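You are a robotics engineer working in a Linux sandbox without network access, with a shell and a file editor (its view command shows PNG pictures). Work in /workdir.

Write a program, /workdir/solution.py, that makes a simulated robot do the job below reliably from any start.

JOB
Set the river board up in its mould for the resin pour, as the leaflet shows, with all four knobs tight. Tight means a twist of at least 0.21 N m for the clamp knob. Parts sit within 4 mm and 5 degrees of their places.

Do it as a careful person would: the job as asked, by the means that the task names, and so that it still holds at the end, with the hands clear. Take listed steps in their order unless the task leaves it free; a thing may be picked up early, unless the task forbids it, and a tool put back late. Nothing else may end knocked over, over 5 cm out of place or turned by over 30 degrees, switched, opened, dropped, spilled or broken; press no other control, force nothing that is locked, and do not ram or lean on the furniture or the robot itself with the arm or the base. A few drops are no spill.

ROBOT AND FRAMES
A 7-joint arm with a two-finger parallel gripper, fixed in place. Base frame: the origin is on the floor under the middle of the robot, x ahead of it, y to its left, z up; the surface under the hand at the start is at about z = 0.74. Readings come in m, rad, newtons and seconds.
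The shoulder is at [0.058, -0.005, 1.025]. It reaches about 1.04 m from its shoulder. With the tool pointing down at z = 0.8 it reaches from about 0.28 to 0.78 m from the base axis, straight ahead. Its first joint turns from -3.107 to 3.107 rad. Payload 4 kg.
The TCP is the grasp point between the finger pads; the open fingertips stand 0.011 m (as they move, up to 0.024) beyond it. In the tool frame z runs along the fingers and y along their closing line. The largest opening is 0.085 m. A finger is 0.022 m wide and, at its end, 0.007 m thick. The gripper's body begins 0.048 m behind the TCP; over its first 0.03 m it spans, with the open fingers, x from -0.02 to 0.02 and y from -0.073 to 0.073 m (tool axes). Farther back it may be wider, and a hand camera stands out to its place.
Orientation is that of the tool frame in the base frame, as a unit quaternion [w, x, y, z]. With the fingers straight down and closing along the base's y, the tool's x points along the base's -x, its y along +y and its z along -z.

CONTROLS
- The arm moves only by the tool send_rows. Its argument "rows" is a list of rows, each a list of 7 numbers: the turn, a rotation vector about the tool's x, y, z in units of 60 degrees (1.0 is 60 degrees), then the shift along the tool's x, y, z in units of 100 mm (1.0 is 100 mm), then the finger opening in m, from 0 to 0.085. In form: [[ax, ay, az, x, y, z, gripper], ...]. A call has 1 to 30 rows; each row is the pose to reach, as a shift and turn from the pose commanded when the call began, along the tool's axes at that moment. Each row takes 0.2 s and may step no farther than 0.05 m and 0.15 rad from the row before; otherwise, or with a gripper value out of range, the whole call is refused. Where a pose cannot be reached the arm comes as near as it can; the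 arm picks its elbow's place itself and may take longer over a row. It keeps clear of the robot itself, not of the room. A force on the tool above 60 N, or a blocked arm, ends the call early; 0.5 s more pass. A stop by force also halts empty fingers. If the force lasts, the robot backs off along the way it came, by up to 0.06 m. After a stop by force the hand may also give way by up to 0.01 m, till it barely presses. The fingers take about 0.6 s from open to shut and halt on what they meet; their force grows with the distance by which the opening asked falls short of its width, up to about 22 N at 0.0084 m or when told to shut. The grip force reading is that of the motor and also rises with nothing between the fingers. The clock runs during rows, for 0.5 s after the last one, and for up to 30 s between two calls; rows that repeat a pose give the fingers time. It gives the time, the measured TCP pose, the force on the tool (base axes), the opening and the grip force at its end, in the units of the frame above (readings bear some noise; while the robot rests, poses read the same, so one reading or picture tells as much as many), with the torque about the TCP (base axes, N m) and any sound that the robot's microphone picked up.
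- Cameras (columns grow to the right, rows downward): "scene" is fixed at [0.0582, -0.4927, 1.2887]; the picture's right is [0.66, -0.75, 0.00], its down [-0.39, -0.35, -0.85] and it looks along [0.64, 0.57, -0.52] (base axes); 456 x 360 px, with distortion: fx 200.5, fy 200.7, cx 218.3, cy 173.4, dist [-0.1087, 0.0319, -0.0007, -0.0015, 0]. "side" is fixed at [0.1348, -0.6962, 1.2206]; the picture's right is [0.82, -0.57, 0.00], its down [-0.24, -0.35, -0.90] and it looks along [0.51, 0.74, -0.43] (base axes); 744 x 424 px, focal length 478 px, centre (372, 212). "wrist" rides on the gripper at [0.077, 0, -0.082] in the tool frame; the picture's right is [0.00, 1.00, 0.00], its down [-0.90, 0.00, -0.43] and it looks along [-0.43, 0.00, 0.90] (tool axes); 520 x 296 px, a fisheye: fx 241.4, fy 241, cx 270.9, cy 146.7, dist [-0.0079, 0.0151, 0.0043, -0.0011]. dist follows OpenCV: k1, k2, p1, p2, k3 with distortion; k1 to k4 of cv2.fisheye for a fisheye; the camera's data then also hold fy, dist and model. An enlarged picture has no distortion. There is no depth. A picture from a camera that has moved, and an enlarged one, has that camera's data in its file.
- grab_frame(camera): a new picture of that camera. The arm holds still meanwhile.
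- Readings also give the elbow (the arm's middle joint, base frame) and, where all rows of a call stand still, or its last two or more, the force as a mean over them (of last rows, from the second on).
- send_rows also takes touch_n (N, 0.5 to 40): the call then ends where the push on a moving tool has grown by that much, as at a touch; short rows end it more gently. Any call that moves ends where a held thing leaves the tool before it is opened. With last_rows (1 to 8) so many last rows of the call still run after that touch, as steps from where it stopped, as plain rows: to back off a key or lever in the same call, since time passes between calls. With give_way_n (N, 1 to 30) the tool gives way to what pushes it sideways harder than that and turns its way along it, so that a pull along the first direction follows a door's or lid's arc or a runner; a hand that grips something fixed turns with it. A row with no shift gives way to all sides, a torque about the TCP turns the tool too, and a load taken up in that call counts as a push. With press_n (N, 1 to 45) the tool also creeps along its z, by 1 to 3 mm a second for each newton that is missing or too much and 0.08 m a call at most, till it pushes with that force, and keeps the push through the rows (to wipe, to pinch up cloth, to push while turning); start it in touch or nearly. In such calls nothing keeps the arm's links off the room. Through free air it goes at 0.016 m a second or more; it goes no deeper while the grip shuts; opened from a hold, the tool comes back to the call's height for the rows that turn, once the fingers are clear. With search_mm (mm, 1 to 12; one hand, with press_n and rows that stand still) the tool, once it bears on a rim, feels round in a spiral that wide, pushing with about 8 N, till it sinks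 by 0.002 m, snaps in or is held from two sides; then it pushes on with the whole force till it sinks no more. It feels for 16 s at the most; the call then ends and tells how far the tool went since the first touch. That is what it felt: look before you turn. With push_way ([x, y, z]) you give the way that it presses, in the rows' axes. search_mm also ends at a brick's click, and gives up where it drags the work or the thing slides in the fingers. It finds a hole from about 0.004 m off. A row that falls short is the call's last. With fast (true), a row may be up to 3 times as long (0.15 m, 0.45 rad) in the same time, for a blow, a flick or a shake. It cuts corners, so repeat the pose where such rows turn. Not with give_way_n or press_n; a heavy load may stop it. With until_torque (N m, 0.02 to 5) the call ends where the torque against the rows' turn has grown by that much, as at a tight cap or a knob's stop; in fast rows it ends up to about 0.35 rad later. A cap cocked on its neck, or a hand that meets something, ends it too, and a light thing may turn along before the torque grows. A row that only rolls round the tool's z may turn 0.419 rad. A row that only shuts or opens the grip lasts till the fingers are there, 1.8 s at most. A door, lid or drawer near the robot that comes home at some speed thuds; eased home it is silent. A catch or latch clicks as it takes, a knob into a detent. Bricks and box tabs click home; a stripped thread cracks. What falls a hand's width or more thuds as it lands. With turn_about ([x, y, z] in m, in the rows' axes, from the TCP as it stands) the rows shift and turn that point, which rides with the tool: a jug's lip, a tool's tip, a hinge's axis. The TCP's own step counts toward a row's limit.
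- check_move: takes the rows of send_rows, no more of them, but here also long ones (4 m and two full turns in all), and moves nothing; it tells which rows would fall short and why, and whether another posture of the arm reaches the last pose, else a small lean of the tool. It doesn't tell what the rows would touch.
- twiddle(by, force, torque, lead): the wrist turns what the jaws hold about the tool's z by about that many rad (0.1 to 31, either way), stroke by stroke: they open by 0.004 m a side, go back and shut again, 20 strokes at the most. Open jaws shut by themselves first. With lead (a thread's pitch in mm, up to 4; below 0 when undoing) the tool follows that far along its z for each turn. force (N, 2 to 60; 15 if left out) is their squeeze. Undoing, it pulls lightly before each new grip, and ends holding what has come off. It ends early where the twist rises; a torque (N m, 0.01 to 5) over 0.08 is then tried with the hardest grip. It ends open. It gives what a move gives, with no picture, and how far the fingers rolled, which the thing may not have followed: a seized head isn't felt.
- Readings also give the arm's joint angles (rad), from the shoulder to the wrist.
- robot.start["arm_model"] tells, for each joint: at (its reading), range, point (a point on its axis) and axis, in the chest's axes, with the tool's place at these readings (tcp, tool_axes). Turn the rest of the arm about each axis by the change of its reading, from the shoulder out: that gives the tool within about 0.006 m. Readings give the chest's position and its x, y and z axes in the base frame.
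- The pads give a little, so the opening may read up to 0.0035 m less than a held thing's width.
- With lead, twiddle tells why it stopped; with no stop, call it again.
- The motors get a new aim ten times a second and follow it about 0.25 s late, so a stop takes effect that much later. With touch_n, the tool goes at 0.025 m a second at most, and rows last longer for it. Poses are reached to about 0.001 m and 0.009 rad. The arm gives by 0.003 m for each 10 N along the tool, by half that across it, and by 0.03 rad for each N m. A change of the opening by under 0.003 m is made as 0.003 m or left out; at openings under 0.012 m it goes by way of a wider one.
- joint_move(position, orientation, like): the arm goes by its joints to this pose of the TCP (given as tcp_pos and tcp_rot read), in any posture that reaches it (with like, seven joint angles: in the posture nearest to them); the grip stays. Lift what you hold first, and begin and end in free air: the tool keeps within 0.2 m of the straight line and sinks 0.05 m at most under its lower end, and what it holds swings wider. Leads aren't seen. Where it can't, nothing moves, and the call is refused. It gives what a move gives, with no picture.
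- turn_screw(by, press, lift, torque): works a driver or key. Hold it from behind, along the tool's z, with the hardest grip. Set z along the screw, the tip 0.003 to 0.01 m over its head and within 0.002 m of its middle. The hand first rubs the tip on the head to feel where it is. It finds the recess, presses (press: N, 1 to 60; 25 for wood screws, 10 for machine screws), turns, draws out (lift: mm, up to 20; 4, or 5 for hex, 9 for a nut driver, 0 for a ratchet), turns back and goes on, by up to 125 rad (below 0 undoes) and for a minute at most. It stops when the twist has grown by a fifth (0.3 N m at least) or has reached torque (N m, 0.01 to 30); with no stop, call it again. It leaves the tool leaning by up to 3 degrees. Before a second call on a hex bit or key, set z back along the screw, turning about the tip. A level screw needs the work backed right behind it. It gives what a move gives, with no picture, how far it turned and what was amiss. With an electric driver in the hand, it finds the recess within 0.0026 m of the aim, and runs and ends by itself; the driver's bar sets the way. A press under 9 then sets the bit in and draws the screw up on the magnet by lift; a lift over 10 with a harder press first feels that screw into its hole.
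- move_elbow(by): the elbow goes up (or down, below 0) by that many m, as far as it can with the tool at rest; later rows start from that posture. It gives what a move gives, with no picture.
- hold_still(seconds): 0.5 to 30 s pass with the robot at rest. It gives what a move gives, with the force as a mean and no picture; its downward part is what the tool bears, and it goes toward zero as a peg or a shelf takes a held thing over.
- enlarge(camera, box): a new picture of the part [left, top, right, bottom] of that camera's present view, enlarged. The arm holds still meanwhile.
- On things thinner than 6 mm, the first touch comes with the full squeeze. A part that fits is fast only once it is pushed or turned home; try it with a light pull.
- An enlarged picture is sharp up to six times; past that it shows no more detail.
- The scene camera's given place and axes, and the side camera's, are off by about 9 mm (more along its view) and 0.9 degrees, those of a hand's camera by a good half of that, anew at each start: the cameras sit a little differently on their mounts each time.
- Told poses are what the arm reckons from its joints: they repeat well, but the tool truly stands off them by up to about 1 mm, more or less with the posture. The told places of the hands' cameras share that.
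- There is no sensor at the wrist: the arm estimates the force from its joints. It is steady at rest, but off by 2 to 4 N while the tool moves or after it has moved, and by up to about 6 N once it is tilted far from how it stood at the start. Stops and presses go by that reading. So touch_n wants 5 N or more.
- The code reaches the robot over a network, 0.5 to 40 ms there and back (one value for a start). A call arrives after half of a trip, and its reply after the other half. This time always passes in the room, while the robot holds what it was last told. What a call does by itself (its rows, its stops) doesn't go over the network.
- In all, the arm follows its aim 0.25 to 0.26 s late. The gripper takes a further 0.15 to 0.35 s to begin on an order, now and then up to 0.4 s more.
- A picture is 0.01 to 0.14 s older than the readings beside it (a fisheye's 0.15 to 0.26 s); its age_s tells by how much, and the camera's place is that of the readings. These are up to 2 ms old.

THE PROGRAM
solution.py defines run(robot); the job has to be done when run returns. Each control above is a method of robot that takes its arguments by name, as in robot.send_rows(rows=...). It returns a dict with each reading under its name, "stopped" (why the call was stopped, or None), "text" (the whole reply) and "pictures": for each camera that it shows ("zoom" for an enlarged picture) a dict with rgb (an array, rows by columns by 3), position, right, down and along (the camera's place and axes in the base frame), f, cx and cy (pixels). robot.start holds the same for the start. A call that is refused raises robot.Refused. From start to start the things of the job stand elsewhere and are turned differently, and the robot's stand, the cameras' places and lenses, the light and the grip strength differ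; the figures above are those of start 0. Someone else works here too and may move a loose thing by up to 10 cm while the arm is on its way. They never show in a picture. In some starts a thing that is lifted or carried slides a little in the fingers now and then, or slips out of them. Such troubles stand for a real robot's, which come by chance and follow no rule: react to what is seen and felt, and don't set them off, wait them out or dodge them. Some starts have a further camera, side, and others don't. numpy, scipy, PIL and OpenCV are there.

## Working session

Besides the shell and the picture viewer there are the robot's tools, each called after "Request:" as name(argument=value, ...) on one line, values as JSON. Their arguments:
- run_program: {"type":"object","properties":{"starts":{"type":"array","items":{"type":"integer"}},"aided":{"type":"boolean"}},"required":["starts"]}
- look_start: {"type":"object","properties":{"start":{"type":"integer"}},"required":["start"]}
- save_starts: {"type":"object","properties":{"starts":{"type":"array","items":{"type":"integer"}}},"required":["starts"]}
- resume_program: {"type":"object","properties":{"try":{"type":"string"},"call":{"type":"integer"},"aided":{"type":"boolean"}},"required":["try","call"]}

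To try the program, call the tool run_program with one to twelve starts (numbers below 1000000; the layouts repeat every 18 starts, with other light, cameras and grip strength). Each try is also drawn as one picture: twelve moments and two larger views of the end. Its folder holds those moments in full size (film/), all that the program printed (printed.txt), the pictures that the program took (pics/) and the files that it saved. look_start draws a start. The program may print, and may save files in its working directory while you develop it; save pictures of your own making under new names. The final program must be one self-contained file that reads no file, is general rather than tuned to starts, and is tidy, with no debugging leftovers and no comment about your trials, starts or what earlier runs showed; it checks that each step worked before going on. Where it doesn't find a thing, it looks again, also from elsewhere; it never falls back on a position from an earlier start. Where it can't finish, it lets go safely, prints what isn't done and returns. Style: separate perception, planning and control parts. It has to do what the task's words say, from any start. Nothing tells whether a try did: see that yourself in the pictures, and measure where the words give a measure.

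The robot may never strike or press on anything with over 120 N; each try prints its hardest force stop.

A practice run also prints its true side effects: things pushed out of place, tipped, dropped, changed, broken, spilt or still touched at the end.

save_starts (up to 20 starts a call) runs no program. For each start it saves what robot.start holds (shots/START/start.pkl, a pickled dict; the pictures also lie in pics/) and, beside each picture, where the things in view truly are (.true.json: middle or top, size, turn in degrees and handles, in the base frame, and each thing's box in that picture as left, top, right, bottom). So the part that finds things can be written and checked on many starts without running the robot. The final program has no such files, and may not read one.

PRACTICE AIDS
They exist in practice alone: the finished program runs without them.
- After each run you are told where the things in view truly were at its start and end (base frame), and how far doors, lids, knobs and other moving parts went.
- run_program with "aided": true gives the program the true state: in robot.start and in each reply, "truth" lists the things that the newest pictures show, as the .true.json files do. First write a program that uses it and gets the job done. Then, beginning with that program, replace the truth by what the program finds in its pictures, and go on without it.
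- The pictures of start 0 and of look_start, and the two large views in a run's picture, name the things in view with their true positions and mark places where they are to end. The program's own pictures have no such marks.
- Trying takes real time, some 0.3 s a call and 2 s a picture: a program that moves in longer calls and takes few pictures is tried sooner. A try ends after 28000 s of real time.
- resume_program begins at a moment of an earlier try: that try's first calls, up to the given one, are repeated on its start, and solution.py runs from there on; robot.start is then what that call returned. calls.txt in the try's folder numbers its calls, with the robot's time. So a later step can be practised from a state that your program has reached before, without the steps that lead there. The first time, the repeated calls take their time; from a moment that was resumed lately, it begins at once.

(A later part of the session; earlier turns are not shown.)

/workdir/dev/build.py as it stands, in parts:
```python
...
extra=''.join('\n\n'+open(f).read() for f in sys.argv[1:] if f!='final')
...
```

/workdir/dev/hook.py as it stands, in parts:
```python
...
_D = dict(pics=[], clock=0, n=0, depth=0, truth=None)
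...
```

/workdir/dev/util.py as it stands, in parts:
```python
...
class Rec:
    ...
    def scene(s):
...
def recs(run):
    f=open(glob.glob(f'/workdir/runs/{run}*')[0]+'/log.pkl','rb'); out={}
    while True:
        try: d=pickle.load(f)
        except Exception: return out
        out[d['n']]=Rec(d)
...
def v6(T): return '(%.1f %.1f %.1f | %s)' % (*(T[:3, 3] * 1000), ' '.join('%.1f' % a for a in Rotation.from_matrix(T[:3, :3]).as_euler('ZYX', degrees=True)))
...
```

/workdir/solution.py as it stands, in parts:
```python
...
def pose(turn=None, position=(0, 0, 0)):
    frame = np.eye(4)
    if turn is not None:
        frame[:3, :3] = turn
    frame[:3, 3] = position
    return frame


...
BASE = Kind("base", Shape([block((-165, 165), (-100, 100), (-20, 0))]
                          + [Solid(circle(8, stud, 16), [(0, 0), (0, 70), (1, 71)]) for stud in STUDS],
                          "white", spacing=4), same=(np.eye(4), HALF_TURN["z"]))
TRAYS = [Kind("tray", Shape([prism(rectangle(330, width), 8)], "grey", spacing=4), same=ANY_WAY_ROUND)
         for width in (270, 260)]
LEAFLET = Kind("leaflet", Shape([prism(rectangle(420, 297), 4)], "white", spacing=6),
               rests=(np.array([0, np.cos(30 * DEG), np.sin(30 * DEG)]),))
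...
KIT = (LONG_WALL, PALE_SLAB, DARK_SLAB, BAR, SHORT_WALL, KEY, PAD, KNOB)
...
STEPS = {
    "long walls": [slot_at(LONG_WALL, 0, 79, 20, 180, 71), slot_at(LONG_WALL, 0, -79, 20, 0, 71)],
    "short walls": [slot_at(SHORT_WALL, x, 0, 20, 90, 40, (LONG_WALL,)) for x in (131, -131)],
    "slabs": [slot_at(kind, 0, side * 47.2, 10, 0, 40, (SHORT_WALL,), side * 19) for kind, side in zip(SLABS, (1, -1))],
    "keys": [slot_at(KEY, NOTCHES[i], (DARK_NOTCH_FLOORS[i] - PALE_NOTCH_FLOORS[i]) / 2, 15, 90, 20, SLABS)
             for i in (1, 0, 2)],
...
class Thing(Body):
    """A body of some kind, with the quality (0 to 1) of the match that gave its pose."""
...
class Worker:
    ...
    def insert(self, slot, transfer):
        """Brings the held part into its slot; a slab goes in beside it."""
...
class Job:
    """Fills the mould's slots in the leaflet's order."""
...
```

```bash
cd /workdir && cat src/6_control.py src/7_job.py
```

```text
# ======================================================================================
# Control
# ======================================================================================

FAR_BOX, NEAR_BOX, FINGER_BOX = [140, 0, 400, 190], [110, 0, 430, 230], [130, 60, 410, 296]
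SURVEY = ((-35, 0.47, 10), (-42, 0.66, 18), (-12, 0.66, 18), (18, 0.66, 18), (48, 0.66, 18), (45, 0.47, 10),
          (5, 0.47, 10))             # the camera's bearing, its distance from the robot and the tool's lean
SURVEY_HEIGHT = 0.45
HOVER = 0.083                        # how high above the base plate a part is looked at before it goes in


class Setback(Exception):
    """A step didn't go as planned."""


def line(start, end, step=0.045):
    """The poses of a straight move, in rows of that length."""
    distance, angle = apart(start, end)
    count = int(max(distance / step, angle / 0.12) - 1e-6) + 1
    return [blend(start, end, (i + 1) / count) for i in range(count)]


class Arm:
    """The robot's controls in terms of poses. aim is the pose that was last commanded."""

    def __init__(self, robot):
        self.robot, self.opening = robot, MAX_OPENING
        self.read(robot.start)
        self.aim = self.tool

    def read(self, reply):
        self.tool = pose(Rotation.from_quat(np.roll(reply["tcp_rot"], -1)).as_matrix(), reply["tcp_pos"])
        self.joints, self.width = np.array(reply["joint angles"]), reply["width"]
        self.force = np.array(reply["contact_force"])
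        return reply

    def send(self, rows, **options):
        """Goes through poses that are a row apart. False if the arm was stopped or fell short."""
        for first in range(0, len(rows), 20):
            start, batch = self.aim, rows[first:first + 20]
            steps = [inverse(start) @ frame for frame in batch]
            numbers = [[*rotation_vector(step) / (60 * DEG), *step[:3, 3] * 10, self.opening] for step in steps]
            reply = self.read(self.robot.send_rows(rows=np.array(numbers).tolist(), **options))
            self.aim = batch[-1]
            off, turned = apart(self.aim, self.tool)
            if reply["stopped"] or off > 4 * MM or turned > 0.03:
                self.aim = self.tool
                if turned < 0.02:
                    way = unit(batch[-1][:3, 3] - start[:3, 3])
                    near = start[:3, 3] + way * ((self.tool[:3, 3] - start[:3, 3]) @ way)
                    if np.linalg.norm(near - self.tool[:3, 3]) < 3 * MM:
                        self.aim = pose(batch[-1][:3, :3], near)
                return False
        return True

    def follow(self, path):
        """Goes along closely spaced poses in rows as long as are allowed."""
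        rows = [self.aim]
        for frame, after in zip(path, path[1:] + [None]):
            if after is None or len(line(rows[-1], after)) > 1:
                rows += line(rows[-1], frame)
        return self.send(rows[1:])

    def go(self, end, step=0.045, **options):
        return self.send(line(self.aim, end, step), **options)

    def go_exactly(self, end):
        """Goes to a pose and takes out what it can of the error that the readings show."""
        if self.send(line(self.aim, end, 0.02) + [end]):
            off = np.abs(end[:3, 3] - self.tool[:3, 3]).max()
            if off > 0.8 * MM or np.abs(rotation_vector(inverse(self.tool) @ end)).max() > 0.007:
                self.aim = blend(end, self.tool, 0.6)
                self.send([end] * 2)

    def jump(self, end, posture):
        """Goes to a pose by the joints, which also puts the arm in that posture."""
        orientation = np.roll(Rotation.from_matrix(end[:3, :3]).as_quat(), 1)
        self.read(self.robot.joint_move(position=end[:3, 3].tolist(), orientation=orientation.tolist(),
                                        like=posture.tolist()))
        self.aim = end if apart(end, self.tool)[0] < 2 * MM else self.tool

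    def feel_in(self, force, reach):
        """Presses straight down and feels round for the way in."""
        self.send([self.aim] * 2, press_n=force, search_mm=reach, push_way=(-Z @ self.aim[:3, :3]).tolist())
        self.aim = self.tool

    def grip(self, opening):
        self.opening = opening
        self.send([self.aim])

    def picture(self, box):
        self.read(self.robot.hold_still(seconds=0.6))
        return self.robot.enlarge(camera="wrist", box=box)["pictures"]["zoom"]


class Worker:
    """Looks at things, takes them and sets them down. held is the thing in the hand, in the tool's frame."""

    def __init__(self, robot):
        self.arm, self.scene = Arm(robot), Scene()
        self.planner, self.sight = Planner(robot.start, self.scene), self.scene.sight
        self.gains, self.held = None, None

    # Moving about

    def bodies(self):
        return hand(max(self.arm.width, self.arm.opening)) + ([self.held] if self.held else [])

    def check_hold(self):
        if self.held and self.arm.width < 4 * MM:
            raise Setback(f"the {self.held.kind.name} slipped out of the fingers")

    def travel(self, end):
        obstacles = self.planner.obstacles()
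        for rise in (0, 0.05, 0.1):
            if rise:
                self.arm.go(self.planner.arm.within_reach(shift(rise * Z) @ self.arm.aim), touch_n=15)
            path = self.planner.route(self.arm.aim, self.arm.joints[6], end, self.bodies(), obstacles)
            arrived = path and self.arm.follow(path)
            self.check_hold()
            if arrived:
                return
        raise Setback("the arm couldn't get there")

    # Looking

    def view(self, box=NEAR_BOX):
        return View(self.arm.picture(box), self.arm.width, self.gains)

    def look_at(self, target, distance, sides=(0,), heading=0):
        """Views of a place from above, shifted sideways by each of sides."""
        tools = self.planner.viewpoints(target, distance, heading, sides, self.bodies(), self.planner.obstacles())
        if tools is None:
            raise Setback("there is no way to look at that place")
        views = []
        for tool in tools:
            self.travel(tool)
            views.append(self.view(FAR_BOX))
        return views

    def survey(self, turn=0):
        """Views of the whole table, taken from a ring of places that is turned by that many degrees."""
        pictures = []
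        for bearing, distance, lean in SURVEY:
            ahead = spin((bearing + turn) * DEG * Z, self.planner.arm.shoulder * (1, 1, 0))
            tool = (ahead @ shift((distance, 0, TABLE_HEIGHT + SURVEY_HEIGHT)) @ DOWN @ spin(lean * DEG * Y)
                    @ shift(-TOLD_MOUNT[:3, 3]))
            if self.gains is None and not pictures:
                self.arm.jump(tool, self.planner.arm.solve(tool)[0])
            else:
                self.travel(tool)
            pictures.append(self.arm.picture(FAR_BOX))
        self.gains = white_balance(pictures)
        return [View(picture, self.arm.width, self.gains) for picture in pictures]

    def explore(self):
        """Finds the base, calibrates the camera on it, and finds everything else."""
        scene = self.scene
        for turn in (0, 10, -10):
            views = self.survey(turn)
            scene.base, self.sight.mount = None, TOLD_MOUNT
            scene.search_fixtures(views)
            if scene.base:
                base_view, = self.look_at(scene.base.position, 0.33)
                ahead = unit(self.arm.aim[:3, 0] * (1, 1, 0))
                self.travel(shift(scene.base.position + 0.07 * ahead + 0.12 * Z) @ align(X, ahead) @ DOWN)
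                scene.base = self.sight.calibrate(scene.base, base_view, self.view(FINGER_BOX))
                if scene.base.quality > DOUBTFUL:
                    break
        else:
            raise Setback("the mould's base wasn't found")
        if scene.base.pose[:2, 1].sum() < 0:
            scene.base.pose = scene.base.pose @ HALF_TURN["z"]
        scene.search_fixtures(views)
        return views, base_view

    def inspect(self, thing, heading=0):
        """Measures a loose part from close by, and its neighbours with it."""
        views = self.look_at(thing.position, 0.2 + 0.75 * thing.shape.radius, (-0.04, 0.04), heading)
        self.scene.review(views, thing)
        return views

    def look_at_mould(self, sides=(0,), heading=0):
        views = self.look_at(self.scene.base.position + 0.03 * Z, 0.29, sides, heading)
        hiders = [self.held.moved(views[-1].tool)] if self.held else []
        if not any(self.scene.measure_mould(views[-1:], hiders, off) for off in (2 * MM, 10 * MM)):
            raise Setback("the mould isn't where it was")
        return views

    # Handling

    def pick(self, thing, pickup, views):
        arm, back = self.arm, shift(-STANDOFF * Z)
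        arm.grip(pickup.opening)
        self.travel(thing.pose @ pickup.tool @ back)
        view, others = self.view(), self.scene.things(thing)
        doubt = (1.5 * MM, 1.5 * MM, 0.7 * MM, 0.005, 0.005, 0.01)
        close = self.sight.refine(thing.kind, thing.pose, [view], others, doubt)
        if close.quality < PLAUSIBLE or apart(close.pose, thing.pose)[0] > 4 * MM:
            raise Setback(f"the {thing.kind.name} isn't where it was")
        thing.pose = self.sight.refine(thing.kind, close.pose, views + [view], others, doubt).pose
        tool = thing.pose @ pickup.tool
        arm.go(tool @ shift(-(pickup.grasp.bite + 0.008) * Z), 0.02)
        if not arm.go(tool, 0.004, touch_n=8) and apart(arm.tool, tool)[0] > 3 * MM:
            raise Setback(f"the fingers met something on their way to the {thing.kind.name}")
        arm.grip(0)
        if abs(arm.width + 1.5 * MM - pickup.grasp.width) > 5 * MM:
            raise Setback(f"the fingers didn't close on the {thing.kind.name}")
        self.scene.loose.remove(thing)
        self.held = Thing(thing.shape, inverse(pickup.grasp.tool), thing.kind)
        bottom = thing.corners()[:, 2].min()
        rise = max(self.planner.obstacles().top_near(thing, 4 * MM) - bottom, 0) + 0.025
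        arm.go(self.planner.arm.within_reach(shift(rise * Z) @ arm.aim), 0.012)
        self.check_hold()

    def measure_held(self, view):
        held = self.sight.in_hand(self.held, view)
        self.check_hold()
        if held.quality > PLAUSIBLE:
            self.held = held

    def tool_for(self, goal):
        """The tool's pose that brings the held thing to a goal, or to its like that needs the least turn."""
        kind, now = self.held.kind, self.arm.aim @ self.held.pose
        if kind.is_round and abs(goal[2, 2]) > 0.9:
            goal = pose(align(now[:3, 2], np.sign(now[2, 2]) * Z)[:3, :3] @ now[:3, :3], goal[:3, 3])
        return goal @ inverse(self.held.pose)

    def lower(self, tool, entry):
        """Feels its way down to a pose, slowly where the part enters and where it lands.
        Returns how far above that pose it was stopped."""
        heights = [entry + 4 * MM, entry - 4 * MM, 3 * MM, -3 * MM] if entry > 8 * MM else [entry + 4 * MM, -3 * MM]
        marks = [shift(height * Z) @ tool for height in heights]
        self.arm.go_exactly(marks[0])
        self.check_hold()
        rows = [row for start, end, step in zip(marks, marks[1:], (2 * MM, 5 * MM, 2 * MM))
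                for row in line(start, end, step)]
        self.arm.send(rows, touch_n=10)
        self.check_hold()
        return self.arm.tool[2, 3] - tool[2, 3]

    def release(self, opening):
        """Lets go and backs off. Returns the thing as it was left."""
        thing = Thing(self.held.shape, self.arm.tool @ self.held.pose, self.held.kind)
        self.held = None
        self.arm.grip(opening)
        self.arm.go(self.arm.aim @ shift(-STANDOFF * Z), 0.015)
        return thing

    def set_down(self, goal, opening):
        """Leaves the held thing at a free place."""
        self.travel(shift(0.03 * Z) @ goal @ inverse(self.held.pose))
        self.measure_held(self.view())
        self.lower(self.tool_for(goal), 4 * MM)
        thing = self.release(opening)
        self.scene.loose.append(thing)
        return thing

    def put_aside(self):
        """Sets the held thing down at a free place, the way up that it is."""
        thing = Thing(self.held.shape, self.arm.aim @ self.held.pose, self.held.kind)
        self.set_down(*self.planner.spare_place(thing, inverse(self.held.pose), self.arm.width))

    def insert(self, slot, transfer):
        """Brings the held part into its slot; a slab goes in beside it."""
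        scene, kind = self.scene, slot.kind
        like = inverse(entry_pose(scene, slot)) @ transfer.goal
        for attempt in range(4):
            goal = entry_pose(scene, slot) @ like
            bottom = Body(kind.shape, goal).corners()[:, 2].min() - scene.base.position[2]
            tool = goal @ inverse(self.held.pose)
            side = np.copysign(1, tool[:3, 1] @ (scene.base.position - goal[:3, 3])) * tool[:3, 1]
            self.travel(self.planner.arm.within_reach(shift((HOVER - bottom) * Z + 0.03 * side) @ tool))
            view = self.view()
            self.measure_held(view)
            hiders = [self.held.moved(view.tool)]
            if not scene.measure_mould([view], hiders):
                self.look_at_mould()
                continue
            scene.measure_guides(slot, [view], hiders)
            tool = self.tool_for(entry_pose(scene, slot) @ like)
            self.arm.go(shift((HOVER - bottom) * Z) @ tool)
            seat = slot.entry + 2 * MM if kind is KNOB else 2.5 * MM
            if self.lower(tool, slot.entry) > seat:
                self.arm.feel_in(10, 3)
            if self.arm.tool[2, 3] - tool[2, 3] < seat:
                return
            self.arm.go(shift((HOVER - bottom) * Z) @ tool, 0.012)
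        raise Setback(f"the {kind.name} didn't go in")

    def push_home(self, slot, slab):
        """Pushes a slab against its wall with the shut fingers in its middle notch."""
        side = np.sign(slot.slide)
        floor = (PALE_NOTCH_FLOORS if slab.kind is PALE_SLAB else DARK_NOTCH_FLOORS)[1]
        notch = levelled(slab.pose) @ shift((0, side * (SLAB_BACK - floor - 15) * MM, 3 * MM + fingertip(0)))
        tool = min((notch @ spin(yaw * DEG * Z) @ DOWN for yaw in (90, -90)),
                   key=lambda tool: abs(self.planner.arm.solve(tool)[0][6]))
        self.arm.grip(0)
        self.travel(shift(0.04 * Z) @ tool)
        self.arm.go_exactly(shift(0.012 * Z) @ tool)
        if self.arm.go(tool, 2 * MM, touch_n=8):
            way = side * self.scene.base.pose[:3, 1]
            gap = (self.scene.goal(slot)[:3, 3] - slab.position) @ way
            self.arm.go(shift((gap + 5 * MM) * way) @ tool, 2 * MM, touch_n=8)
            self.arm.go(shift(-3 * MM * way) @ self.arm.aim)
        self.arm.go(shift(0.05 * Z) @ self.arm.aim)

    def tighten(self):
        """Screws down the knob that the fingers hold on its stud."""
        for _ in range(6):
            reply = self.arm.read(self.arm.robot.twiddle(by=31, force=15, torque=0.3, lead=1.25))
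            if reply["stopped"]:
                break
        self.arm.aim = self.arm.tool


def entry_pose(scene, slot):
    """Where a part is set down: in its slot, or beside it if it is to be pushed there."""
    return shift(-slot.slide * scene.base.pose[:3, 1]) @ scene.goal(slot)


# ======================================================================================
# Job
# ======================================================================================

class Job:
    """Fills the mould's slots in the leaflet's order."""

    def __init__(self, robot):
        self.worker = Worker(robot)
        self.scene, self.planner, self.arm = self.worker.scene, self.worker.planner, self.worker.arm
        self.surveys = 0

    def begin(self):
        views, base_view = self.worker.explore()
        for slot in itertools.chain(*STEPS.values()):
            if self.scene.check_slot(slot, [base_view]).quality < DOUBTFUL:
                self.scene.placed.pop(slot, None)
        self.scene.search_parts(views)

    def choose(self, kind):
        """A loose part of that kind, as measured from close by, and the views that show it."""
        for _ in range(8):
            parts = [thing for thing in self.scene.loose if thing.kind is kind]
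            if not parts:
                self.surveys += 1
                views = self.worker.survey((-1) ** self.surveys * 4 * (self.surveys % 5))
                self.scene.review(views)
                self.scene.search_parts(views)
                continue
            part = max(parts, key=lambda thing: thing.quality + 0.3 * upward(thing)[2])
            views = self.worker.inspect(part)
            if part in self.scene.loose:
                return part, views
        raise Setback(f"no {kind.name} was found")

    def fill(self, slot):
        worker, kind = self.worker, slot.kind
        part, views = self.choose(kind)
        for _ in range(6):
            goals = [entry_pose(self.scene, slot) @ turn for turn in kind.same]
            lean = 0 if kind is KNOB else 30 * DEG
            transfer = self.planner.transfer(part, goals, lean, 0.08) if upward(part)[2] > 0 else None
            if transfer:
                break
            staging = self.planner.staging(part, next_rests(upward(part)) + (upward(part),))
            if staging is None:
                raise Setback(f"there is no way to take the {kind.name}")
            worker.pick(part, staging.pickup, views)
            part = worker.set_down(staging.goal, staging.opening)
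            views = worker.inspect(part)
            if part not in self.scene.loose:
                part, views = self.choose(kind)
        else:
            raise Setback(f"the {kind.name} couldn't be turned the right way up")
        worker.pick(part, transfer.pickup, views)
        worker.insert(slot, transfer)
        if kind is KNOB:
            worker.tighten()
        part = worker.release(transfer.opening)
        if slot.slide:
            worker.push_home(slot, Thing(kind.shape, pose(transfer.goal[:3, :3], part.position), kind))
        views = worker.look_at_mould()
        self.scene.check_slot(slot, views)
        if slot not in self.scene.placed:
            self.scene.search_near(part.position, kind, views)
            raise Setback(f"the {kind.name} doesn't sit in its place")

    def recover(self):
        worker = self.worker
        if worker.held and self.arm.width > 4 * MM:
            worker.put_aside()
        else:
            worker.held = None
            self.arm.grip(min(self.arm.width + 0.012, MAX_OPENING))
            self.arm.go(self.arm.aim @ shift(-STANDOFF * Z), 0.015)

    def do(self):
        self.begin()
        setbacks = 0
        for name, slots in STEPS.items():
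            for slot in slots:
                while slot not in self.scene.placed:
                    try:
                        self.fill(slot)
                    except Setback as setback:
                        print(f"{name}: {setback}")
                        setbacks += 1
                        self.recover()
                        if setbacks > 3:
                            return


def run(robot):
    Job(robot).do()
```

```bash
cd /workdir && cat dev/hook.py dev/util.py dev/show.py dev/lg.sh dev/build.py dev/ed.py dev/t6.py; ls runs
```

```text
import pickle as _pk, time as _tm, traceback as _tb, builtins as _bi
np.set_printoptions(precision=3, suppress=True, linewidth=250)
_real_run = run
_D = dict(pics=[], clock=0, n=0, depth=0, truth=None)
def _v(T):
    return '(%.1f %.1f %.1f | %s)' % (*(T[:3, 3] * 1000), ' '.join('%.1f' % a for a in Rotation.from_matrix(T[:3, :3]).as_euler('ZYX', degrees=True)))
def _s(a):
    if type(a) is Body: return 'body'
    if isinstance(a, Thing): return f'{a.kind.name}{_v(a.pose)}q{a.quality:.2f}'
    if isinstance(a, np.ndarray): return _v(a) if a.shape == (4, 4) else str(a)
    if isinstance(a, Slot): return f'slot {a.kind.name}{(a.pose[:2,3]*1000).round()}'
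    if isinstance(a, Kind): return a.name
    if isinstance(a, View): return f'v{getattr(a,"n","?")}'
    if isinstance(a, Pickup): return f'pickup[{_v(a.tool)} w{a.grasp.width*1000:.1f} b{a.grasp.bite*1000:.0f} o{a.opening*1000:.1f} c{a.cost:.2f}]'
    if isinstance(a, Transfer): return f'transfer[{_s(a.pickup)} goal{_v(a.goal)} o{a.opening*1000:.1f} c{a.cost:.2f}]'
    if isinstance(a, (list, tuple)): return '[' + ' '.join(_s(x) for x in a[:8]) + ']'
    if isinstance(a, float): return '%.4f' % a
    return str(a)[:200]
def _log(*a):
    print(f'{_D["n"]:4d} {_D["clock"]:6.1f}', ' ' * _D['depth'], *a, file=_D['f'], flush=True)
def _wrap(cls, name, enter=False):
    f = getattr(cls, name)
    def g(self, *a, **k):
        t = _tm.process_time()
        if enter: _log('>', name, _s(a), k or '')
        _D['depth'] += 1
        try: r = f(self, *a, **k)
        except Setback as e:
            _D['depth'] -= 1; _log('!', name, e); raise
        _D['depth'] -= 1
        if (not enter or name in ('lower',)) and not (name == 'check_slot' and _D['n'] < 30 and r.quality < 0.3): _log('<', name, '' if enter or name in ('in_hand', 'calibrate') else _s(a[0]), '->', _s(r), '%.1fs' % (_tm.process_time() - t) if _tm.process_time() - t > 1 else '')
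        return r
    setattr(cls, name, g)
class _Spy:
    def __init__(s, robot): s._r = robot; s.start = robot.start; s.Refused = robot.Refused
    def __getattr__(s, name):
        def f(**k):
            _D['n'] += 1
            r = getattr(s._r, name)(**k)
            _D['clock'] = r.get('clock', _D['clock']); _D['truth'] = r.get('truth', _D['truth'])
            if name not in ('hold_still', 'enlarge', 'check_move'):
                T = pose(Rotation.from_quat(np.roll(r['tcp_rot'], -1)).as_matrix(), r['tcp_pos'])
                _log('.', name, len(k.get('rows', [])), {a: b for a, b in k.items() if a not in ('rows', 'position', 'orientation', 'like', 'push_way')} or '', _v(T), 'w%.1f' % (r['width'] * 1000), 'F', np.round(r['contact_force'], 1), 'q', np.round(r['joint angles'], 1)[[2, 3, 5, 6]], (r['stopped'] or '').replace('the force on the tool changed by as much as was asked; the commanded pose now lies on the row\'s line, as far along as the tool got', 'TOUCH'), r['text'].replace('\n', ' | ') if name == 'twiddle' or 'search_mm' in k or 'sound' in r['text'].lower() or 'heard' in r['text'].lower() else '')
            if name == 'enlarge': _D['pic'] = _D['n']; r['pictures']['zoom']['n'] = _D['n']; _snap(r)
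            return r
        return f
def _snap(r):
    w = _D['job'].worker; sc = w.scene; p = dict(r['pictures']['zoom'])
    p['rgb'] = cv2.imencode('.png', p['rgb'][..., ::-1])[1]
    st = lambda t, tag: (tag, t.kind.name, t.pose.copy(), t.quality, float(t.shape.size[1]))
    _pk.dump(dict(n=_D['n'], pic=p, width=w.arm.width, gains=w.gains, mount=w.sight.mount, table=w.sight.table, top=w.sight.top, truth=r.get('truth'),
                  things=[st(t, 'loose' if t in sc.loose else 'placed' if t in sc.placed.values() else 'fix') for t in sc.things()] + ([st(w.held, 'held')] if w.held else [])), _D['p']); _D['p'].flush()
_vi = View.__init__
def _vinit(self, picture, *a): _vi(self, picture, *a); self.n = picture.get('n')
View.__init__ = _vinit
for _c, _ns in ((Worker, 'explore inspect look_at_mould pick insert set_down lower push_home tighten release'), (Job, 'fill recover')):
    for _n in _ns.split(): _wrap(_c, _n, True)
for _c, _ns in ((Sight, 'calibrate in_hand search'), (Scene, 'check_slot measure_mould'), (Planner, 'transfer staging')):
    for _n in _ns.split(): _wrap(_c, _n)
_rv = Scene.review
def _review(self, views, wanted=None):
    before = list(self.loose); t = _tm.process_time(); _rv(self, views, wanted)
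    _log('review', _s(views), _s(wanted), 'gone', _s([b for b in before if b not in self.loose]), '%.1fs' % (_tm.process_time() - t))
Scene.review = _review
def run(robot):
    _D['f'] = open('log.txt', 'w'); _D['p'] = open('log.pkl', 'wb'); t0 = _tm.time()
    _ji = Job.__init__
    def ji(self, r): _D['job'] = self; _ji(self, r)
    Job.__init__ = ji
    try: _real_run(_Spy(robot))
    except Exception: _log(_tb.format_exc()); print(_tb.format_exc()[-700:])
    print('placed', len(_D['job'].scene.placed), 'clock %.0f real %.0f cpu %.0f' % (_D['clock'], _tm.time() - t0, _tm.process_time()))
import os,sys,pickle,json,time,glob
os.system('python /workdir/dev/build.py')
sys.path.insert(0,'/workdir/dev')
from sol import *
np.set_printoptions(precision=3,suppress=True,linewidth=200)
def draw(view,outlines,k=2,crop=None):
    im=cv2.resize(view.image[...,::-1].clip(0,255).astype(np.uint8),None,fx=k,fy=k,interpolation=cv2.INTER_CUBIC)
    for o in outlines:
        if not len(o.pixels): continue
        hits=(o.weights*np.exp(-0.5*(o.offsets/o.slack[:,None])**2)).max(1)
        for p,h in zip(o.pixels,hits):
            cv2.circle(im,tuple(((p+0.5)*k*16-8).astype(int)),14,(0,255,0) if h>0.4 else (255,0,255),-1,cv2.LINE_AA,4)
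    return im
def grid(ims,cols,out='tmp/m.png',size=None):
    if size: ims=[cv2.resize(i,None,fx=size/max(i.shape[:2]),fy=size/max(i.shape[:2]),interpolation=cv2.INTER_AREA) for i in ims]
    h=max(i.shape[0] for i in ims); w=max(i.shape[1] for i in ims)
    m=np.zeros((h*((len(ims)+cols-1)//cols),w*cols,3),np.uint8)
    for n,i in enumerate(ims): m[n//cols*h:n//cols*h+i.shape[0],n%cols*w:n%cols*w+i.shape[1]]=i
    cv2.imwrite(out,m)
def truth(s):
    d={}
    for f in glob.glob(f'/workdir/shots/{s%18}/pics/*.true.json'):
        for t in json.load(open(f))['things']: d[tuple(t['centre'])]=t
    return list(d.values())
def vec(T): return np.r_[T[:3,3],rotation_vector(T)]*1000
def load010(s):
    res=pickle.load(open('/workdir/tmp/mounts.pkl','rb'))
    res[6]=(TOLD_MOUNT@spin(np.array([7.4,3.3,-7.0])*1e-3,np.array([4.8,0.3,-10.7])*1e-3),spin(-90*DEG*Z,(0.48,0.08,0.76)))
    log=pickle.load(open(f'/workdir/runs/010_start{s}/log.pkl','rb'))
    return res[s][0],res[s][1],log
def loadpic(f):
    c=json.load(open(f[:-4]+'.json')); c['rgb']=cv2.imread(f)[...,::-1].copy()
    return c

def views010(log,tag='s'):
    g=white_balance([l['pic'] for l in log if l['tag']=='s'])
    return [View(l['pic'],l['width'],g) for l in log if l['tag']==tag]

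KINDS={k.name:k for k in (BASE,LEAFLET,*KIT)}
class Rec:
    "one logged picture, with the scene as it was known just before it"
    def __init__(s,d):
        s.d=d; s.n=d['n']; s.truth=d['truth']
    def view(s,gains=None):
        p=dict(s.d['pic']); p['rgb']=cv2.imdecode(p['rgb'],1)[...,::-1]
        g=s.d['gains'] if gains is None else gains
        v=View(p,s.d['width'],np.ones(3) if g is None else g); v.n=s.n; return v
    def scene(s):
        sc=Scene(); sc.sight.mount=s.d['mount']; sc.sight.table=s.d['table']; sc.sight.top=s.d['top']; sc.held=None
        slots=list(itertools.chain(*STEPS.values()))
        for tag,name,P,q,w in s.d['things']:
            k=KINDS.get(name) or min(TRAYS,key=lambda k:abs(k.shape.size[1]-w)); t=Thing(k.shape,P.copy(),k,q)
            if k is BASE: sc.base=t
            elif tag=='fix': sc.fixtures.append(t)
            elif tag=='loose': sc.loose.append(t)
            elif tag=='held': sc.held=t
            else: sc.placed[min((x for x in slots if x.kind is k),key=lambda x:np.linalg.norm((sc.base.pose@x.pose)[:3,3]-P[:3,3]))]=t
        return sc
def recs(run):
    f=open(glob.glob(f'/workdir/runs/{run}*')[0]+'/log.pkl','rb'); out={}
    while True:
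        try: d=pickle.load(f)
        except Exception: return out
        out[d['n']]=Rec(d)
def show(sc,v,things=None,k=1.5,label=''):
    allt=sc.things()+([Thing(sc.held.shape,v.tool@sc.held.pose,sc.held.kind)] if sc.held else [])
    O=[sc.sight.outline(v,t,allt) for t in (allt if things is None else things)]
    im=draw(v,O,k); cv2.putText(im,f'{v.n} {label}',(5,20),0,0.7,(0,0,255),2); return im
def v6(T): return '(%.1f %.1f %.1f | %s)' % (*(T[:3, 3] * 1000), ' '.join('%.1f' % a for a in Rotation.from_matrix(T[:3, :3]).as_euler('ZYX', degrees=True)))
def hover(R,n,k=1.5):
    "redo the hover measurement on picture n"
    v=R[n].view(); sc=R[n].scene(); sc.held=sc.sight.in_hand(sc.held,v); return sc,v
# show.py run cols size n1 n2 ... (n+ : draw the scene as known at the next picture; n- : no overlay)
from util import *
R=recs(sys.argv[1]); ns=sorted(R); ims=[]
for a in sys.argv[4:]:
    n=int(a.strip('+-')); n=min(ns,key=lambda x:abs(x-n)); v=R[n].view()
    sc=R[ns[min(ns.index(n)+1,len(ns)-1)] if a.endswith('+') else n].scene()
    ims.append(show(sc,v,[] if a.endswith('-') else None))
grid(ims,int(sys.argv[2]),size=int(sys.argv[3]))
#!/bin/bash
# lg.sh run from to [pattern]
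awk -v a=$2 -v b=$3 '$1>=a && $1<=b' runs/$1*/log.txt | grep -E -- "${4:-.}" | sed -E 's/ +/ /g; s/send_rows/sr/' | cut -c1-${5:-200}
import glob,sys
src=''.join(open(f).read() for f in sorted(glob.glob('/workdir/src/[0-9]_*.py')))
open('/workdir/dev/sol.py','w').write(src)
extra=''.join('\n\n'+open(f).read() for f in sys.argv[1:] if f!='final')
if len(sys.argv)>1: open('/workdir/solution.py','w').write(src+extra)
import os; os.chdir('/workdir')
def sub(f,a,b,n=1):
    import glob
    f=glob.glob(f'src/{f}_*.py')[0] if isinstance(f,int) else f
    s=open(f).read(); assert s.count(a)>=1,(f,a); assert n==0 or s.count(a)==1,(f,a,s.count(a)); open(f,'w').write(s.replace(a,b))
from util import *
names={'long mould wall':LONG_WALL,'short mould wall':SHORT_WALL,'pale wood slab':PALE_SLAB,'dark wood slab':DARK_SLAB,'bow-tie key':KEY,'pressure pad':PAD,'hold-down bar':BAR,'mould base':BASE}
ims=[]
mounts=pickle.load(open('tmp/mounts2.pkl','rb'))
for s in map(int,sys.argv[1:]):
    M,B,log=load010(s); V=views010(log); M=mounts[s][0]
    S=Sight(0.74); S.mount=M; things=[]; line=''; S.find_top(V); print(cv2.boxPoints(cv2.minAreaRect(S.top)).round(2).tolist())
    for k in (BASE,LEAFLET,*TRAYS,*KIT):
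        t0=time.time()
        F=S.search(k,V,((0.15,-0.55),(0.95,0.85)),things,k.count,(4*MM,) if k in KIT else (0,)); things+=F
        line+=f'\n {k.name} {time.time()-t0:.1f}s'
        for f in F:
            tr=[t for t in truth(s) if names[t['name']] is k]
            tilt=np.degrees(np.arccos(abs(f.pose[2,2])))
            if tr:
                t=min(tr,key=lambda t:np.linalg.norm(f.position[:2]-t['centre'][:2])); e=np.linalg.norm(f.position-t['centre'])*1000 if k is not BASE else 0
                line+=f' [{f.quality:.2f} e{e:.0f} t{tilt:.0f}/{min(t["tilt"],180-t["tilt"]):.0f}]'
            else: line+=f' [{f.quality:.2f} {f.position.round(3)} t{tilt:.0f}]'
    print(s,line)
    for v in (V[0],V[1],V[2],V[3],V[4],V[6]): ims.append(draw(v,[S.outline(v,t,things) for t in things]))
grid(ims[:6],3,size=660)
002_start0
003_start0
004_start1
005_start6
006_start6
007_start6
007_start7
008_start10
008_start11
008_start13
008_start4
008_start6
008_start7
009_start1
009_start13
010_start1
010_start10
010_start13
010_start14
010_start16
010_start2
010_start5
010_start6
011_start0
012_start0
012_start14
```

```bash
cd /workdir && dev/lg.sh 012_start0 415 600 . 220 | tail -90; ls runs/012_start0 | head; tail -5 runs/012_start0/calls.txt
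```

```text
 415 619.7 . sr 7 (614.8 -127.9 931.9 | -16.1 -11.7 -180.0) w32.4 F [-0.8 1.6 0.6] q [0.2 1.5 0.9 0.1] 
 418 621.8 . sr 2 (593.0 -203.9 932.9 | -16.4 -11.8 -179.9) w32.4 F [-0.7 1.7 1.2] q [0.2 1.5 0.9 0.2] 
 420 623.0 review [v417 v420] bar(659.4 -182.2 755.3 | 0.0 0.0 0.0)q0.71 gone [] 0.3s
 420 623.0 < transfer bar(659.4 -182.2 755.3 | 0.0 0.0 0.0)q0.71 -> transfer[pickup[(0.0 0.0 19.1 | 0.0 0.0 180.0) w22.0 b13 o44.0 c0.62] goal(652.2 180.2 806.7 | -1.0 -0.0 0.0) o32.0 c0.62] 
 420 623.0 > pick [bar(659.4 -182.2 755.3 | 0.0 0.0 0.0)q0.71 pickup[(0.0 0.0 19.1 | 0.0 0.0 180.0) w22.0 b13 o44.0 c0.62] [v417 v420]] 
 421 624.5 . sr 1 (592.9 -204.2 932.9 | -16.4 -11.8 179.9) w44.3 F [-1.4 1.8 1.2] q [0.2 1.5 0.9 0.2] 
 422 625.9 . sr 4 (659.1 -182.0 824.1 | 0.2 0.2 179.9) w44.3 F [0.3 1.3 0.4] q [0.1 1.1 1.1 0.4] 
 425 628.2 . sr 2 (660.0 -182.3 795.7 | 0.2 0.3 -179.8) w44.3 F [-1. 0.4 -0.6] q [0.1 1.1 1.1 0.4] 
 426 629.9 . sr 6 {'touch_n': 8} (659.4 -182.5 773.7 | 0.2 0.3 -179.8) w44.3 F [-0.3 0.7 0.4] q [0.1 1.1 1. 0.4] 
 427 631.0 . sr 1 (659.4 -182.3 774.9 | 0.2 0.2 -179.7) w22.0 F [-0.6 1. 0.6] q [0.1 1.1 1. 0.4] 
 428 632.2 . sr 3 (659.9 -182.2 800.0 | 0.2 0.3 -179.8) w22.0 F [-0.6 0.5 -1.1] q [0.2 1.1 1.1 0.4] 
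 428 632.2 > insert [slot bar[-95. 0.] transfer[pickup[(0.0 0.0 19.1 | 0.0 0.0 180.0) w22.0 b13 o44.0 c0.62] goal(652.2 180.2 806.7 | -1.0 -0.0 0.0) o32.0 c0.62]] 
 429 635.0 . sr 11 (652.3 149.6 868.6 | -0.8 0.1 -179.9) w22.0 F [-0.3 0.1 -1.3] q [ 0.2 1.1 1.2 -0.2] 
 431 636.1 < in_hand -> bar(-0.1 0.0 21.3 | 0.0 0.1 180.0)q0.91 
 431 636.1 < measure_mould [v431] -> True 
 432 637.0 . sr 1 (651.8 180.4 870.7 | -0.9 0.2 180.0) w22.0 F [-1.4 0.8 -1.9] q [ 0.2 1.1 1.2 -0.2] 
 432 637.0 > lower [(651.7 180.5 828.0 | -1.1 0.1 -180.0) 0.0310] 
 433 637.9 . sr 2 (651.7 180.6 862.9 | -0.8 0.2 -179.9) w22.0 F [-1.3 0.6 -1.8] q [ 0.2 1.1 1.2 -0.2] 
 434 640.7 . sr 12 {'touch_n': 10} (652.2 180.6 836.3 | -1.0 -0.2 -179.9) w22.0 F [-0.2 1.2 1.9] q [ 0.2 1.1 1.1 -0.2] stopped in row 11: TOUCH 
 434 640.7 < lower -> 0.0083 
 435 656.2 . sr 2 {'press_n': 10, 'search_mm': 3} (651.5 178.9 825.6 | -1.1 -0.9 -180.0) w22.0 F [0.5 3. 1.7] q [ 0.2 1.1 1.1 -0.2] stopped in row 2: it sank and bears again, or is held from two sides; the commanded pose
 435 656.2 > release [0.0320] 
 436 657.4 . sr 1 (651.5 178.8 825.6 | -1.1 -0.9 -180.0) w32.4 F [0.1 2.1 0.8] q [ 0.2 1.1 1.1 -0.2] 
 437 658.7 . sr 4 (650.5 178.7 876.1 | -1.1 -1.0 -180.0) w32.4 F [-1. 1.5 -0.4] q [ 0.2 1.1 1.2 -0.2] 
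 437 658.7 > look_at_mould [] 
 438 660.1 . sr 4 (591.8 74.4 983.1 | 8.2 -12.0 -179.8) w32.4 F [ 0.5 0.4 -1. ] q [0.1 1.5 1. 0.1] 
 440 661.2 < measure_mould [v440] -> False 
 440 661.2 < measure_mould [v440] -> False 
 440 661.2 ! look_at_mould the mould isn't where it was
 440 661.2 ! fill the mould isn't where it was
 440 661.2 > recover [] 
 441 662.6 . sr 1 (592.1 74.5 983.5 | 8.6 -11.8 -179.9) w44.3 F [ 0.6 1.4 -0.5] q [0.1 1.5 1. 0.1] 
 442 663.9 . sr 4 (581.6 73.2 1032.5 | 8.6 -11.8 -179.9) w44.3 F [0.4 2.1 0. ] q [0.1 1.4 1.1 0.1] 
 442 663.9 > fill [slot bar[-95. 0.]] 
 443 666.9 . sr 12 (375.5 -262.3 1096.8 | -39.1 -9.9 -179.9) w44.3 F [0. 1.3 0.4] q [0.5 1.6 1.3 0.1] 
 446 670.2 . sr 7 (483.5 -445.3 1089.2 | -45.7 -17.8 179.9) w44.3 F [-0.9 1.6 -0.5] q [0.5 1.1 1.3 0.2] 
 449 673.9 . sr 10 (646.5 -172.7 1088.6 | -15.9 -18.0 179.8) w44.3 F [-2.1 0.7 -0.1] q [0.3 1.1 1.2 0.1] 
 452 677.8 . sr 10 (651.6 143.9 1089.4 | 13.8 -17.7 -179.8) w44.3 F [-1.5 2.6 -0.6] q [0.2 1.1 1.2 0.1] 
 455 681.6 . sr 10 (498.0 420.7 1089.3 | 44.2 -17.9 179.8) w44.3 F [-0.4 0.8 0.5] q [0. 1.1 1.2 0. ] 
 458 684.5 . sr 6 (365.8 262.1 1097.2 | 41.1 -10.2 -179.8) w44.3 F [-1.3 1.4 0.9] q [0. 1.6 1.3 0. ] 
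 461 688.1 . sr 9 (466.6 1.6 1097.2 | 1.2 -9.9 179.9) w44.3 F [-0.8 1.6 0.5] q [0.3 1.6 1.3 0.1] 
 463 689.2 review [v445 v448 v451 v454 v457 v460 v463] None gone [] 0.2s
 463 689.2 < search bar -> [bar(643.9 -67.8 767.1 | 178.9 0.1 10.9)q0.52] 5.6s
 463 689.2 > inspect [bar(643.9 -67.8 767.1 | 178.9 0.1 10.9)q0.52] 
 464 696.9 . sr 6 (590.6 -22.0 943.9 | -5.9 -12.0 179.9) w44.3 F [-1.2 1.4 2. ] q [0.4 1.6 0.9 0.1] 
 467 699.3 . sr 3 (582.0 -101.4 944.5 | -5.9 -12.1 -180.0) w44.3 F [-1.4 1.8 0.9] q [0.4 1.6 0.9 0.3] 
 469 700.4 review [v466 v469] bar(643.2 -68.2 748.6 | 179.8 -0.1 -0.1)q0.48 gone [] 0.7s
 469 700.4 < transfer bar(643.2 -68.2 748.6 | 179.8 -0.1 -0.1)q0.48 -> None 6.5s
 469 700.4 < staging bar(643.2 -68.2 748.6 | 179.8 -0.1 -0.1)q0.48 -> None 22.4s
 469 700.4 ! fill there is no way to take the bar
 469 700.4 > recover [] 
 470 731.2 . sr 1 (582.0 -101.5 944.4 | -5.9 -12.1 179.9) w56.5 F [-1.6 2.3 1.1] q [0.4 1.6 0.9 0.3] 
 471 732.5 . sr 4 (571.7 -100.3 993.7 | -5.9 -12.2 -179.9) w56.5 F [-0.4 1.3 0.3] q [0.4 1.6 1. 0.3] 
 471 732.5 > fill [slot bar[-95. 0.]] 
 471 732.5 > inspect [bar(643.2 -68.2 748.6 | 179.8 -0.1 -0.1)q0.48] 
 472 733.6 . sr 3 (589.4 -22.1 925.7 | -6.1 -12.0 179.9) w56.5 F [0.1 1.4 2. ] q [0.4 1.6 0.8 0.1] 
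 475 735.8 . sr 2 (581.1 -101.3 925.7 | -6.0 -11.9 -179.8) w56.5 F [0.1 1.4 1.1] q [0.4 1.6 0.8 0.3] 
 477 736.9 < search bar -> [] 11.1s
 477 736.9 review [v474 v477] bar(645.6 -68.1 754.9 | 179.0 -0.3 -4.4)q0.36 gone [bar(645.6 -68.1 754.9 | 179.0 -0.3 -4.4)q0.36] 11.7s
 478 751.0 . sr 8 (422.1 -190.5 1096.7 | -27.1 -9.9 -179.9) w56.5 F [0.4 0.5 0. ] q [0.5 1.6 1.3 0.1] 
 481 754.3 . sr 7 (566.2 -347.3 1088.4 | -33.8 -17.7 180.0) w56.5 F [-0.3 0.8 0.6] q [0.6 1.1 1.3 0.2] 
 484 758.0 . sr 10 (668.4 -47.3 1088.7 | -4.1 -18.0 179.9) w56.5 F [-0.9 0.1 -0.3] q [0.4 1.1 1.2 0.2] 
 487 761.8 . sr 10 (608.3 263.8 1089.5 | 25.8 -18.0 179.7) w56.5 F [-1.8 1.7 1. ] q [0.3 1.1 1.2 0.1] 
 490 765.5 . sr 10 (399.9 502.3 1088.5 | 55.9 -18.0 180.0) w56.5 F [-0.6 -0.1 -0.1] q [0.1 1.1 1.2 0. ] 
 493 768.5 . sr 6 (303.5 320.7 1096.5 | 52.9 -10.4 -179.9) w56.5 F [0. 1.4 1.4] q [0.1 1.6 1.3 0. ] 
 496 772.0 . sr 9 (456.0 86.7 1096.6 | 13.2 -9.8 -179.8) w56.5 F [-0.8 0.7 0.9] q [0.4 1.6 1.3 0.1] 
 498 773.1 review [v480 v483 v486 v489 v492 v495 v498] None gone [] 0.2s
 498 773.1 < search bar -> [bar(882.2 274.0 750.0 | -0.2 0.0 90.0)q0.82] 6.0s
 498 773.1 > inspect [bar(882.2 274.0 750.0 | -0.2 0.0 90.0)q0.82] 
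 498 773.1 ! inspect there is no way to look at that place
 498 773.1 ! fill there is no way to look at that place
 498 773.1 > recover [] 
 499 780.6 . sr 1 (455.8 87.0 1096.8 | 12.8 -9.9 -180.0) w68.4 F [-1.4 1. 1.3] q [0.4 1.6 1.3 0.1] 
 500 781.9 . sr 4 (447.7 85.0 1145.9 | 12.8 -10.0 -180.0) w68.4 F [-0.3 2.8 -0.7] q [0.4 1.5 1.4 0. ] 
 500 781.9 > fill [slot bar[-95. 0.]] 
 500 781.9 > inspect [bar(882.2 274.0 750.0 | -0.2 0.0 90.0)q0.82] 
 500 781.9 ! inspect there is no way to look at that place
 500 781.9 ! fill there is no way to look at that place
 500 781.9 > recover [] 
 501 783.1 . sr 1 (447.5 85.1 1146.5 | 12.8 -9.9 -180.0) w80.3 F [-0.4 2.6 -0.2] q [0.4 1.5 1.4 0. ] 
 502 784.4 . sr 4 (439.0 82.6 1195.7 | 12.8 -10.0 -180.0) w80.3 F [ 1. 2. -0.2] q [0.4 1.3 1.6 0. ] 
calls.txt
film
film.png
log.pkl
log.txt
pics
printed.txt
solution.py
498 773.1 s enlarge
499 780.6 s send_rows
500 781.9 s send_rows
501 783.1 s send_rows
502 784.4 s send_rows
```

View /workdir/start0/pics/000_side.png

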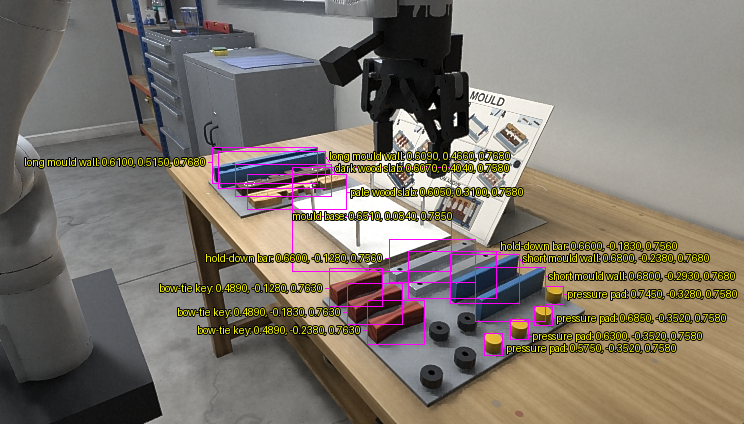

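```bash
cd /workdir && cat > dev/resume.py <<'EOF'
# resume.py RUN call [extra.py]: writes solution.py that resumes with the scene as logged at the picture at/after that call
from util import *
import base64
R=recs(sys.argv[1]); n=int(sys.argv[2]); ns=sorted(R)
d=R[min(x for x in ns if x>=n)].d
s=int(sys.argv[1].split('start')[1])
if 'start' in R[ns[0]].d: st=R[ns[0]].d['start']
else: st=pickle.load(open(f'shots/{s}/start.pkl','rb'))
state=dict(mount=d['mount'].tolist(),table=float(d['table']),top=d['top'].tolist(),gains=d['gains'].tolist(),n=n,
  things=[(a,b,P.tolist(),float(q),w) for a,b,P,q,w in d['things']],
  start=json.loads(json.dumps({k:st[k] for k in ('arm_model','chest axes','chest position')},default=lambda x:x.tolist())))
code='''
_STATE=%r
def _restore(job):
    w=job.worker; sc=job.scene; S=_STATE; _D['n']=S['n']
    sc.sight.mount=np.array(S['mount']); sc.sight.table=S['table']; sc.sight.top=np.float32(S['top']); w.gains=np.array(S['gains'])
    w.arm.opening=w.arm.width
    kinds={k.name:k for k in (BASE,LEAFLET,*KIT)}; slots=list(itertools.chain(*STEPS.values()))
    for tag,name,P,q,wd in S['things']:
        P=np.array(P); k=kinds.get(name) or min(TRAYS,key=lambda k:abs(k.shape.size[1]-wd)); t=Thing(k.shape,P,k,q)
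        if k is BASE: sc.base=t
        elif tag=='fix': sc.fixtures.append(t)
        elif tag=='loose': sc.loose.append(t)
        elif tag=='held': w.held=t; w.arm.opening=0
        else: sc.placed[min((x for x in slots if x.kind is k),key=lambda x:np.linalg.norm((sc.base.pose@x.pose)[:3,3]-P[:3,3]))]=t
Job.begin=_restore
_run2=run
def run(robot):
    for k,v in _STATE['start'].items(): robot.start.setdefault(k,v)
    robot.start.update(_STATE['start'])
    _run2(robot)
''' % state
open('dev/_res.py','w').write(code)
os.system('python dev/build.py dev/hook.py dev/_res.py '+' '.join(sys.argv[3:]))
EOF
python - <<'EOF'
import sys; sys.path.insert(0,'dev')
from util import *
R=recs('012_start0')
for t in R[440].scene().things(): print(t.kind.name, v6(t.pose), round(t.quality,2))
for t in R[440].truth: print({k:t[k] for k in t if k in('name','centre','turn','yaw','tilt')})
EOF
ls shots/0; sed -n 436,442p runs/012_start0/calls.txt
```

```text
base (649.7 83.0 758.8 | -91.1 0.0 0.0) 0.87
leaflet (866.6 72.5 873.3 | -90.0 -0.1 59.9) 0.92
tray (607.2 401.8 741.5 | 178.5 -0.2 -0.0) 0.53
tray (600.6 -238.8 742.4 | 0.1 0.1 -0.1) 0.48
knob (459.3 -351.5 760.2 | 30.5 -0.0 -0.1) 0.67
knob (576.5 -299.0 759.2 | 21.6 -0.0 -0.0) 0.73
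knob (527.7 -290.0 760.6 | -1.6 0.0 -0.0) 0.71
knob (518.8 -352.4 759.0 | 21.7 -0.0 -0.0) 0.73
long wall (731.3 81.0 779.3 | 88.8 -0.0 0.0) 0.78
long wall (567.7 83.7 779.3 | -90.9 0.0 0.1) 0.81
short wall (647.6 -52.5 778.9 | -1.2 0.0 0.0) 0.89
short wall (650.5 217.3 778.6 | -0.8 -0.0 -0.1) 0.81
pale slab (699.9 81.7 769.8 | -91.0 -0.0 -0.0) 0.84
dark slab (600.0 82.1 769.6 | -91.1 -0.0 0.0) 0.83
key (652.7 81.8 773.6 | -1.7 -0.0 0.0) 0.77
key (649.0 131.1 773.7 | 0.4 -0.0 0.3) 0.78
key (655.4 32.2 773.8 | -1.1 -0.0 -0.3) 0.74
pad (699.5 -16.3 788.6 | -91.1 0.0 -0.0) 0.8
pad (702.1 178.8 788.3 | -91.0 -0.0 -0.0) 0.76
pad (600.3 -15.8 788.7 | -91.1 -0.0 -0.0) 0.79
pad (604.7 179.6 788.4 | -91.0 -0.0 0.0) 0.78
bar (648.2 -14.7 806.1 | -0.9 0.0 -0.0) 0.71
{'name': 'mould base', 'centre': [0.651, 0.084, 0.785], 'yaw': -91.0, 'tilt': 0}
{'name': 'long mould wall', 'centre': [0.572, 0.085, 0.78], 'yaw': -91.0, 'tilt': 0}
{'name': 'short mould wall', 'centre': [0.649, -0.047, 0.78], 'yaw': -91.0, 'tilt': 0}
{'name': 'hold-down bar', 'centre': [0.65, -0.011, 0.808], 'yaw': -91.0, 'tilt': 0}
{'name': 'long mould wall', 'centre': [0.731, 0.082, 0.78], 'yaw': 89.0, 'tilt': 0}
{'name': 'short mould wall', 'centre': [0.653, 0.215, 0.78], 'yaw': -91.0, 'tilt': 0}
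{'name': 'hold-down bar', 'centre': [0.653, 0.179, 0.808], 'yaw': -91.0, 'tilt': 0}
{'name': 'dark wood slab', 'centre': [0.608, 0.084, 0.77], 'yaw': -91.0, 'tilt': 0}
{'name': 'pale wood slab', 'centre': [0.694, 0.083, 0.77], 'yaw': -91.0, 'tilt': 0}
{'name': 'bow-tie key', 'centre': [0.655, 0.083, 0.775], 'yaw': -90.0, 'tilt': 0}
{'name': 'bow-tie key', 'centre': [0.65, 0.131, 0.775], 'yaw': -90.0, 'tilt': 0}
{'name': 'bow-tie key', 'centre': [0.657, 0.035, 0.775], 'yaw': -90.0, 'tilt': 0}
{'name': 'pressure pad', 'centre': [0.603, -0.011, 0.79], 'yaw': 38.0, 'tilt': 0}
{'name': 'pressure pad', 'centre': [0.607, 0.178, 0.79], 'yaw': -58.0, 'tilt': 0}
{'name': 'pressure pad', 'centre': [0.701, -0.012, 0.79], 'yaw': -60.0, 'tilt': 0}
{'name': 'pressure pad', 'centre': [0.703, 0.177, 0.79], 'yaw': -63.0, 'tilt': 0}
pics
start.pkl
436 657.4 s send_rows
437 658.7 s send_rows
438 660.1 s send_rows
439 661.2 s hold_still
440 661.2 s enlarge
441 662.6 s send_rows
442 663.9 s send_rows
```

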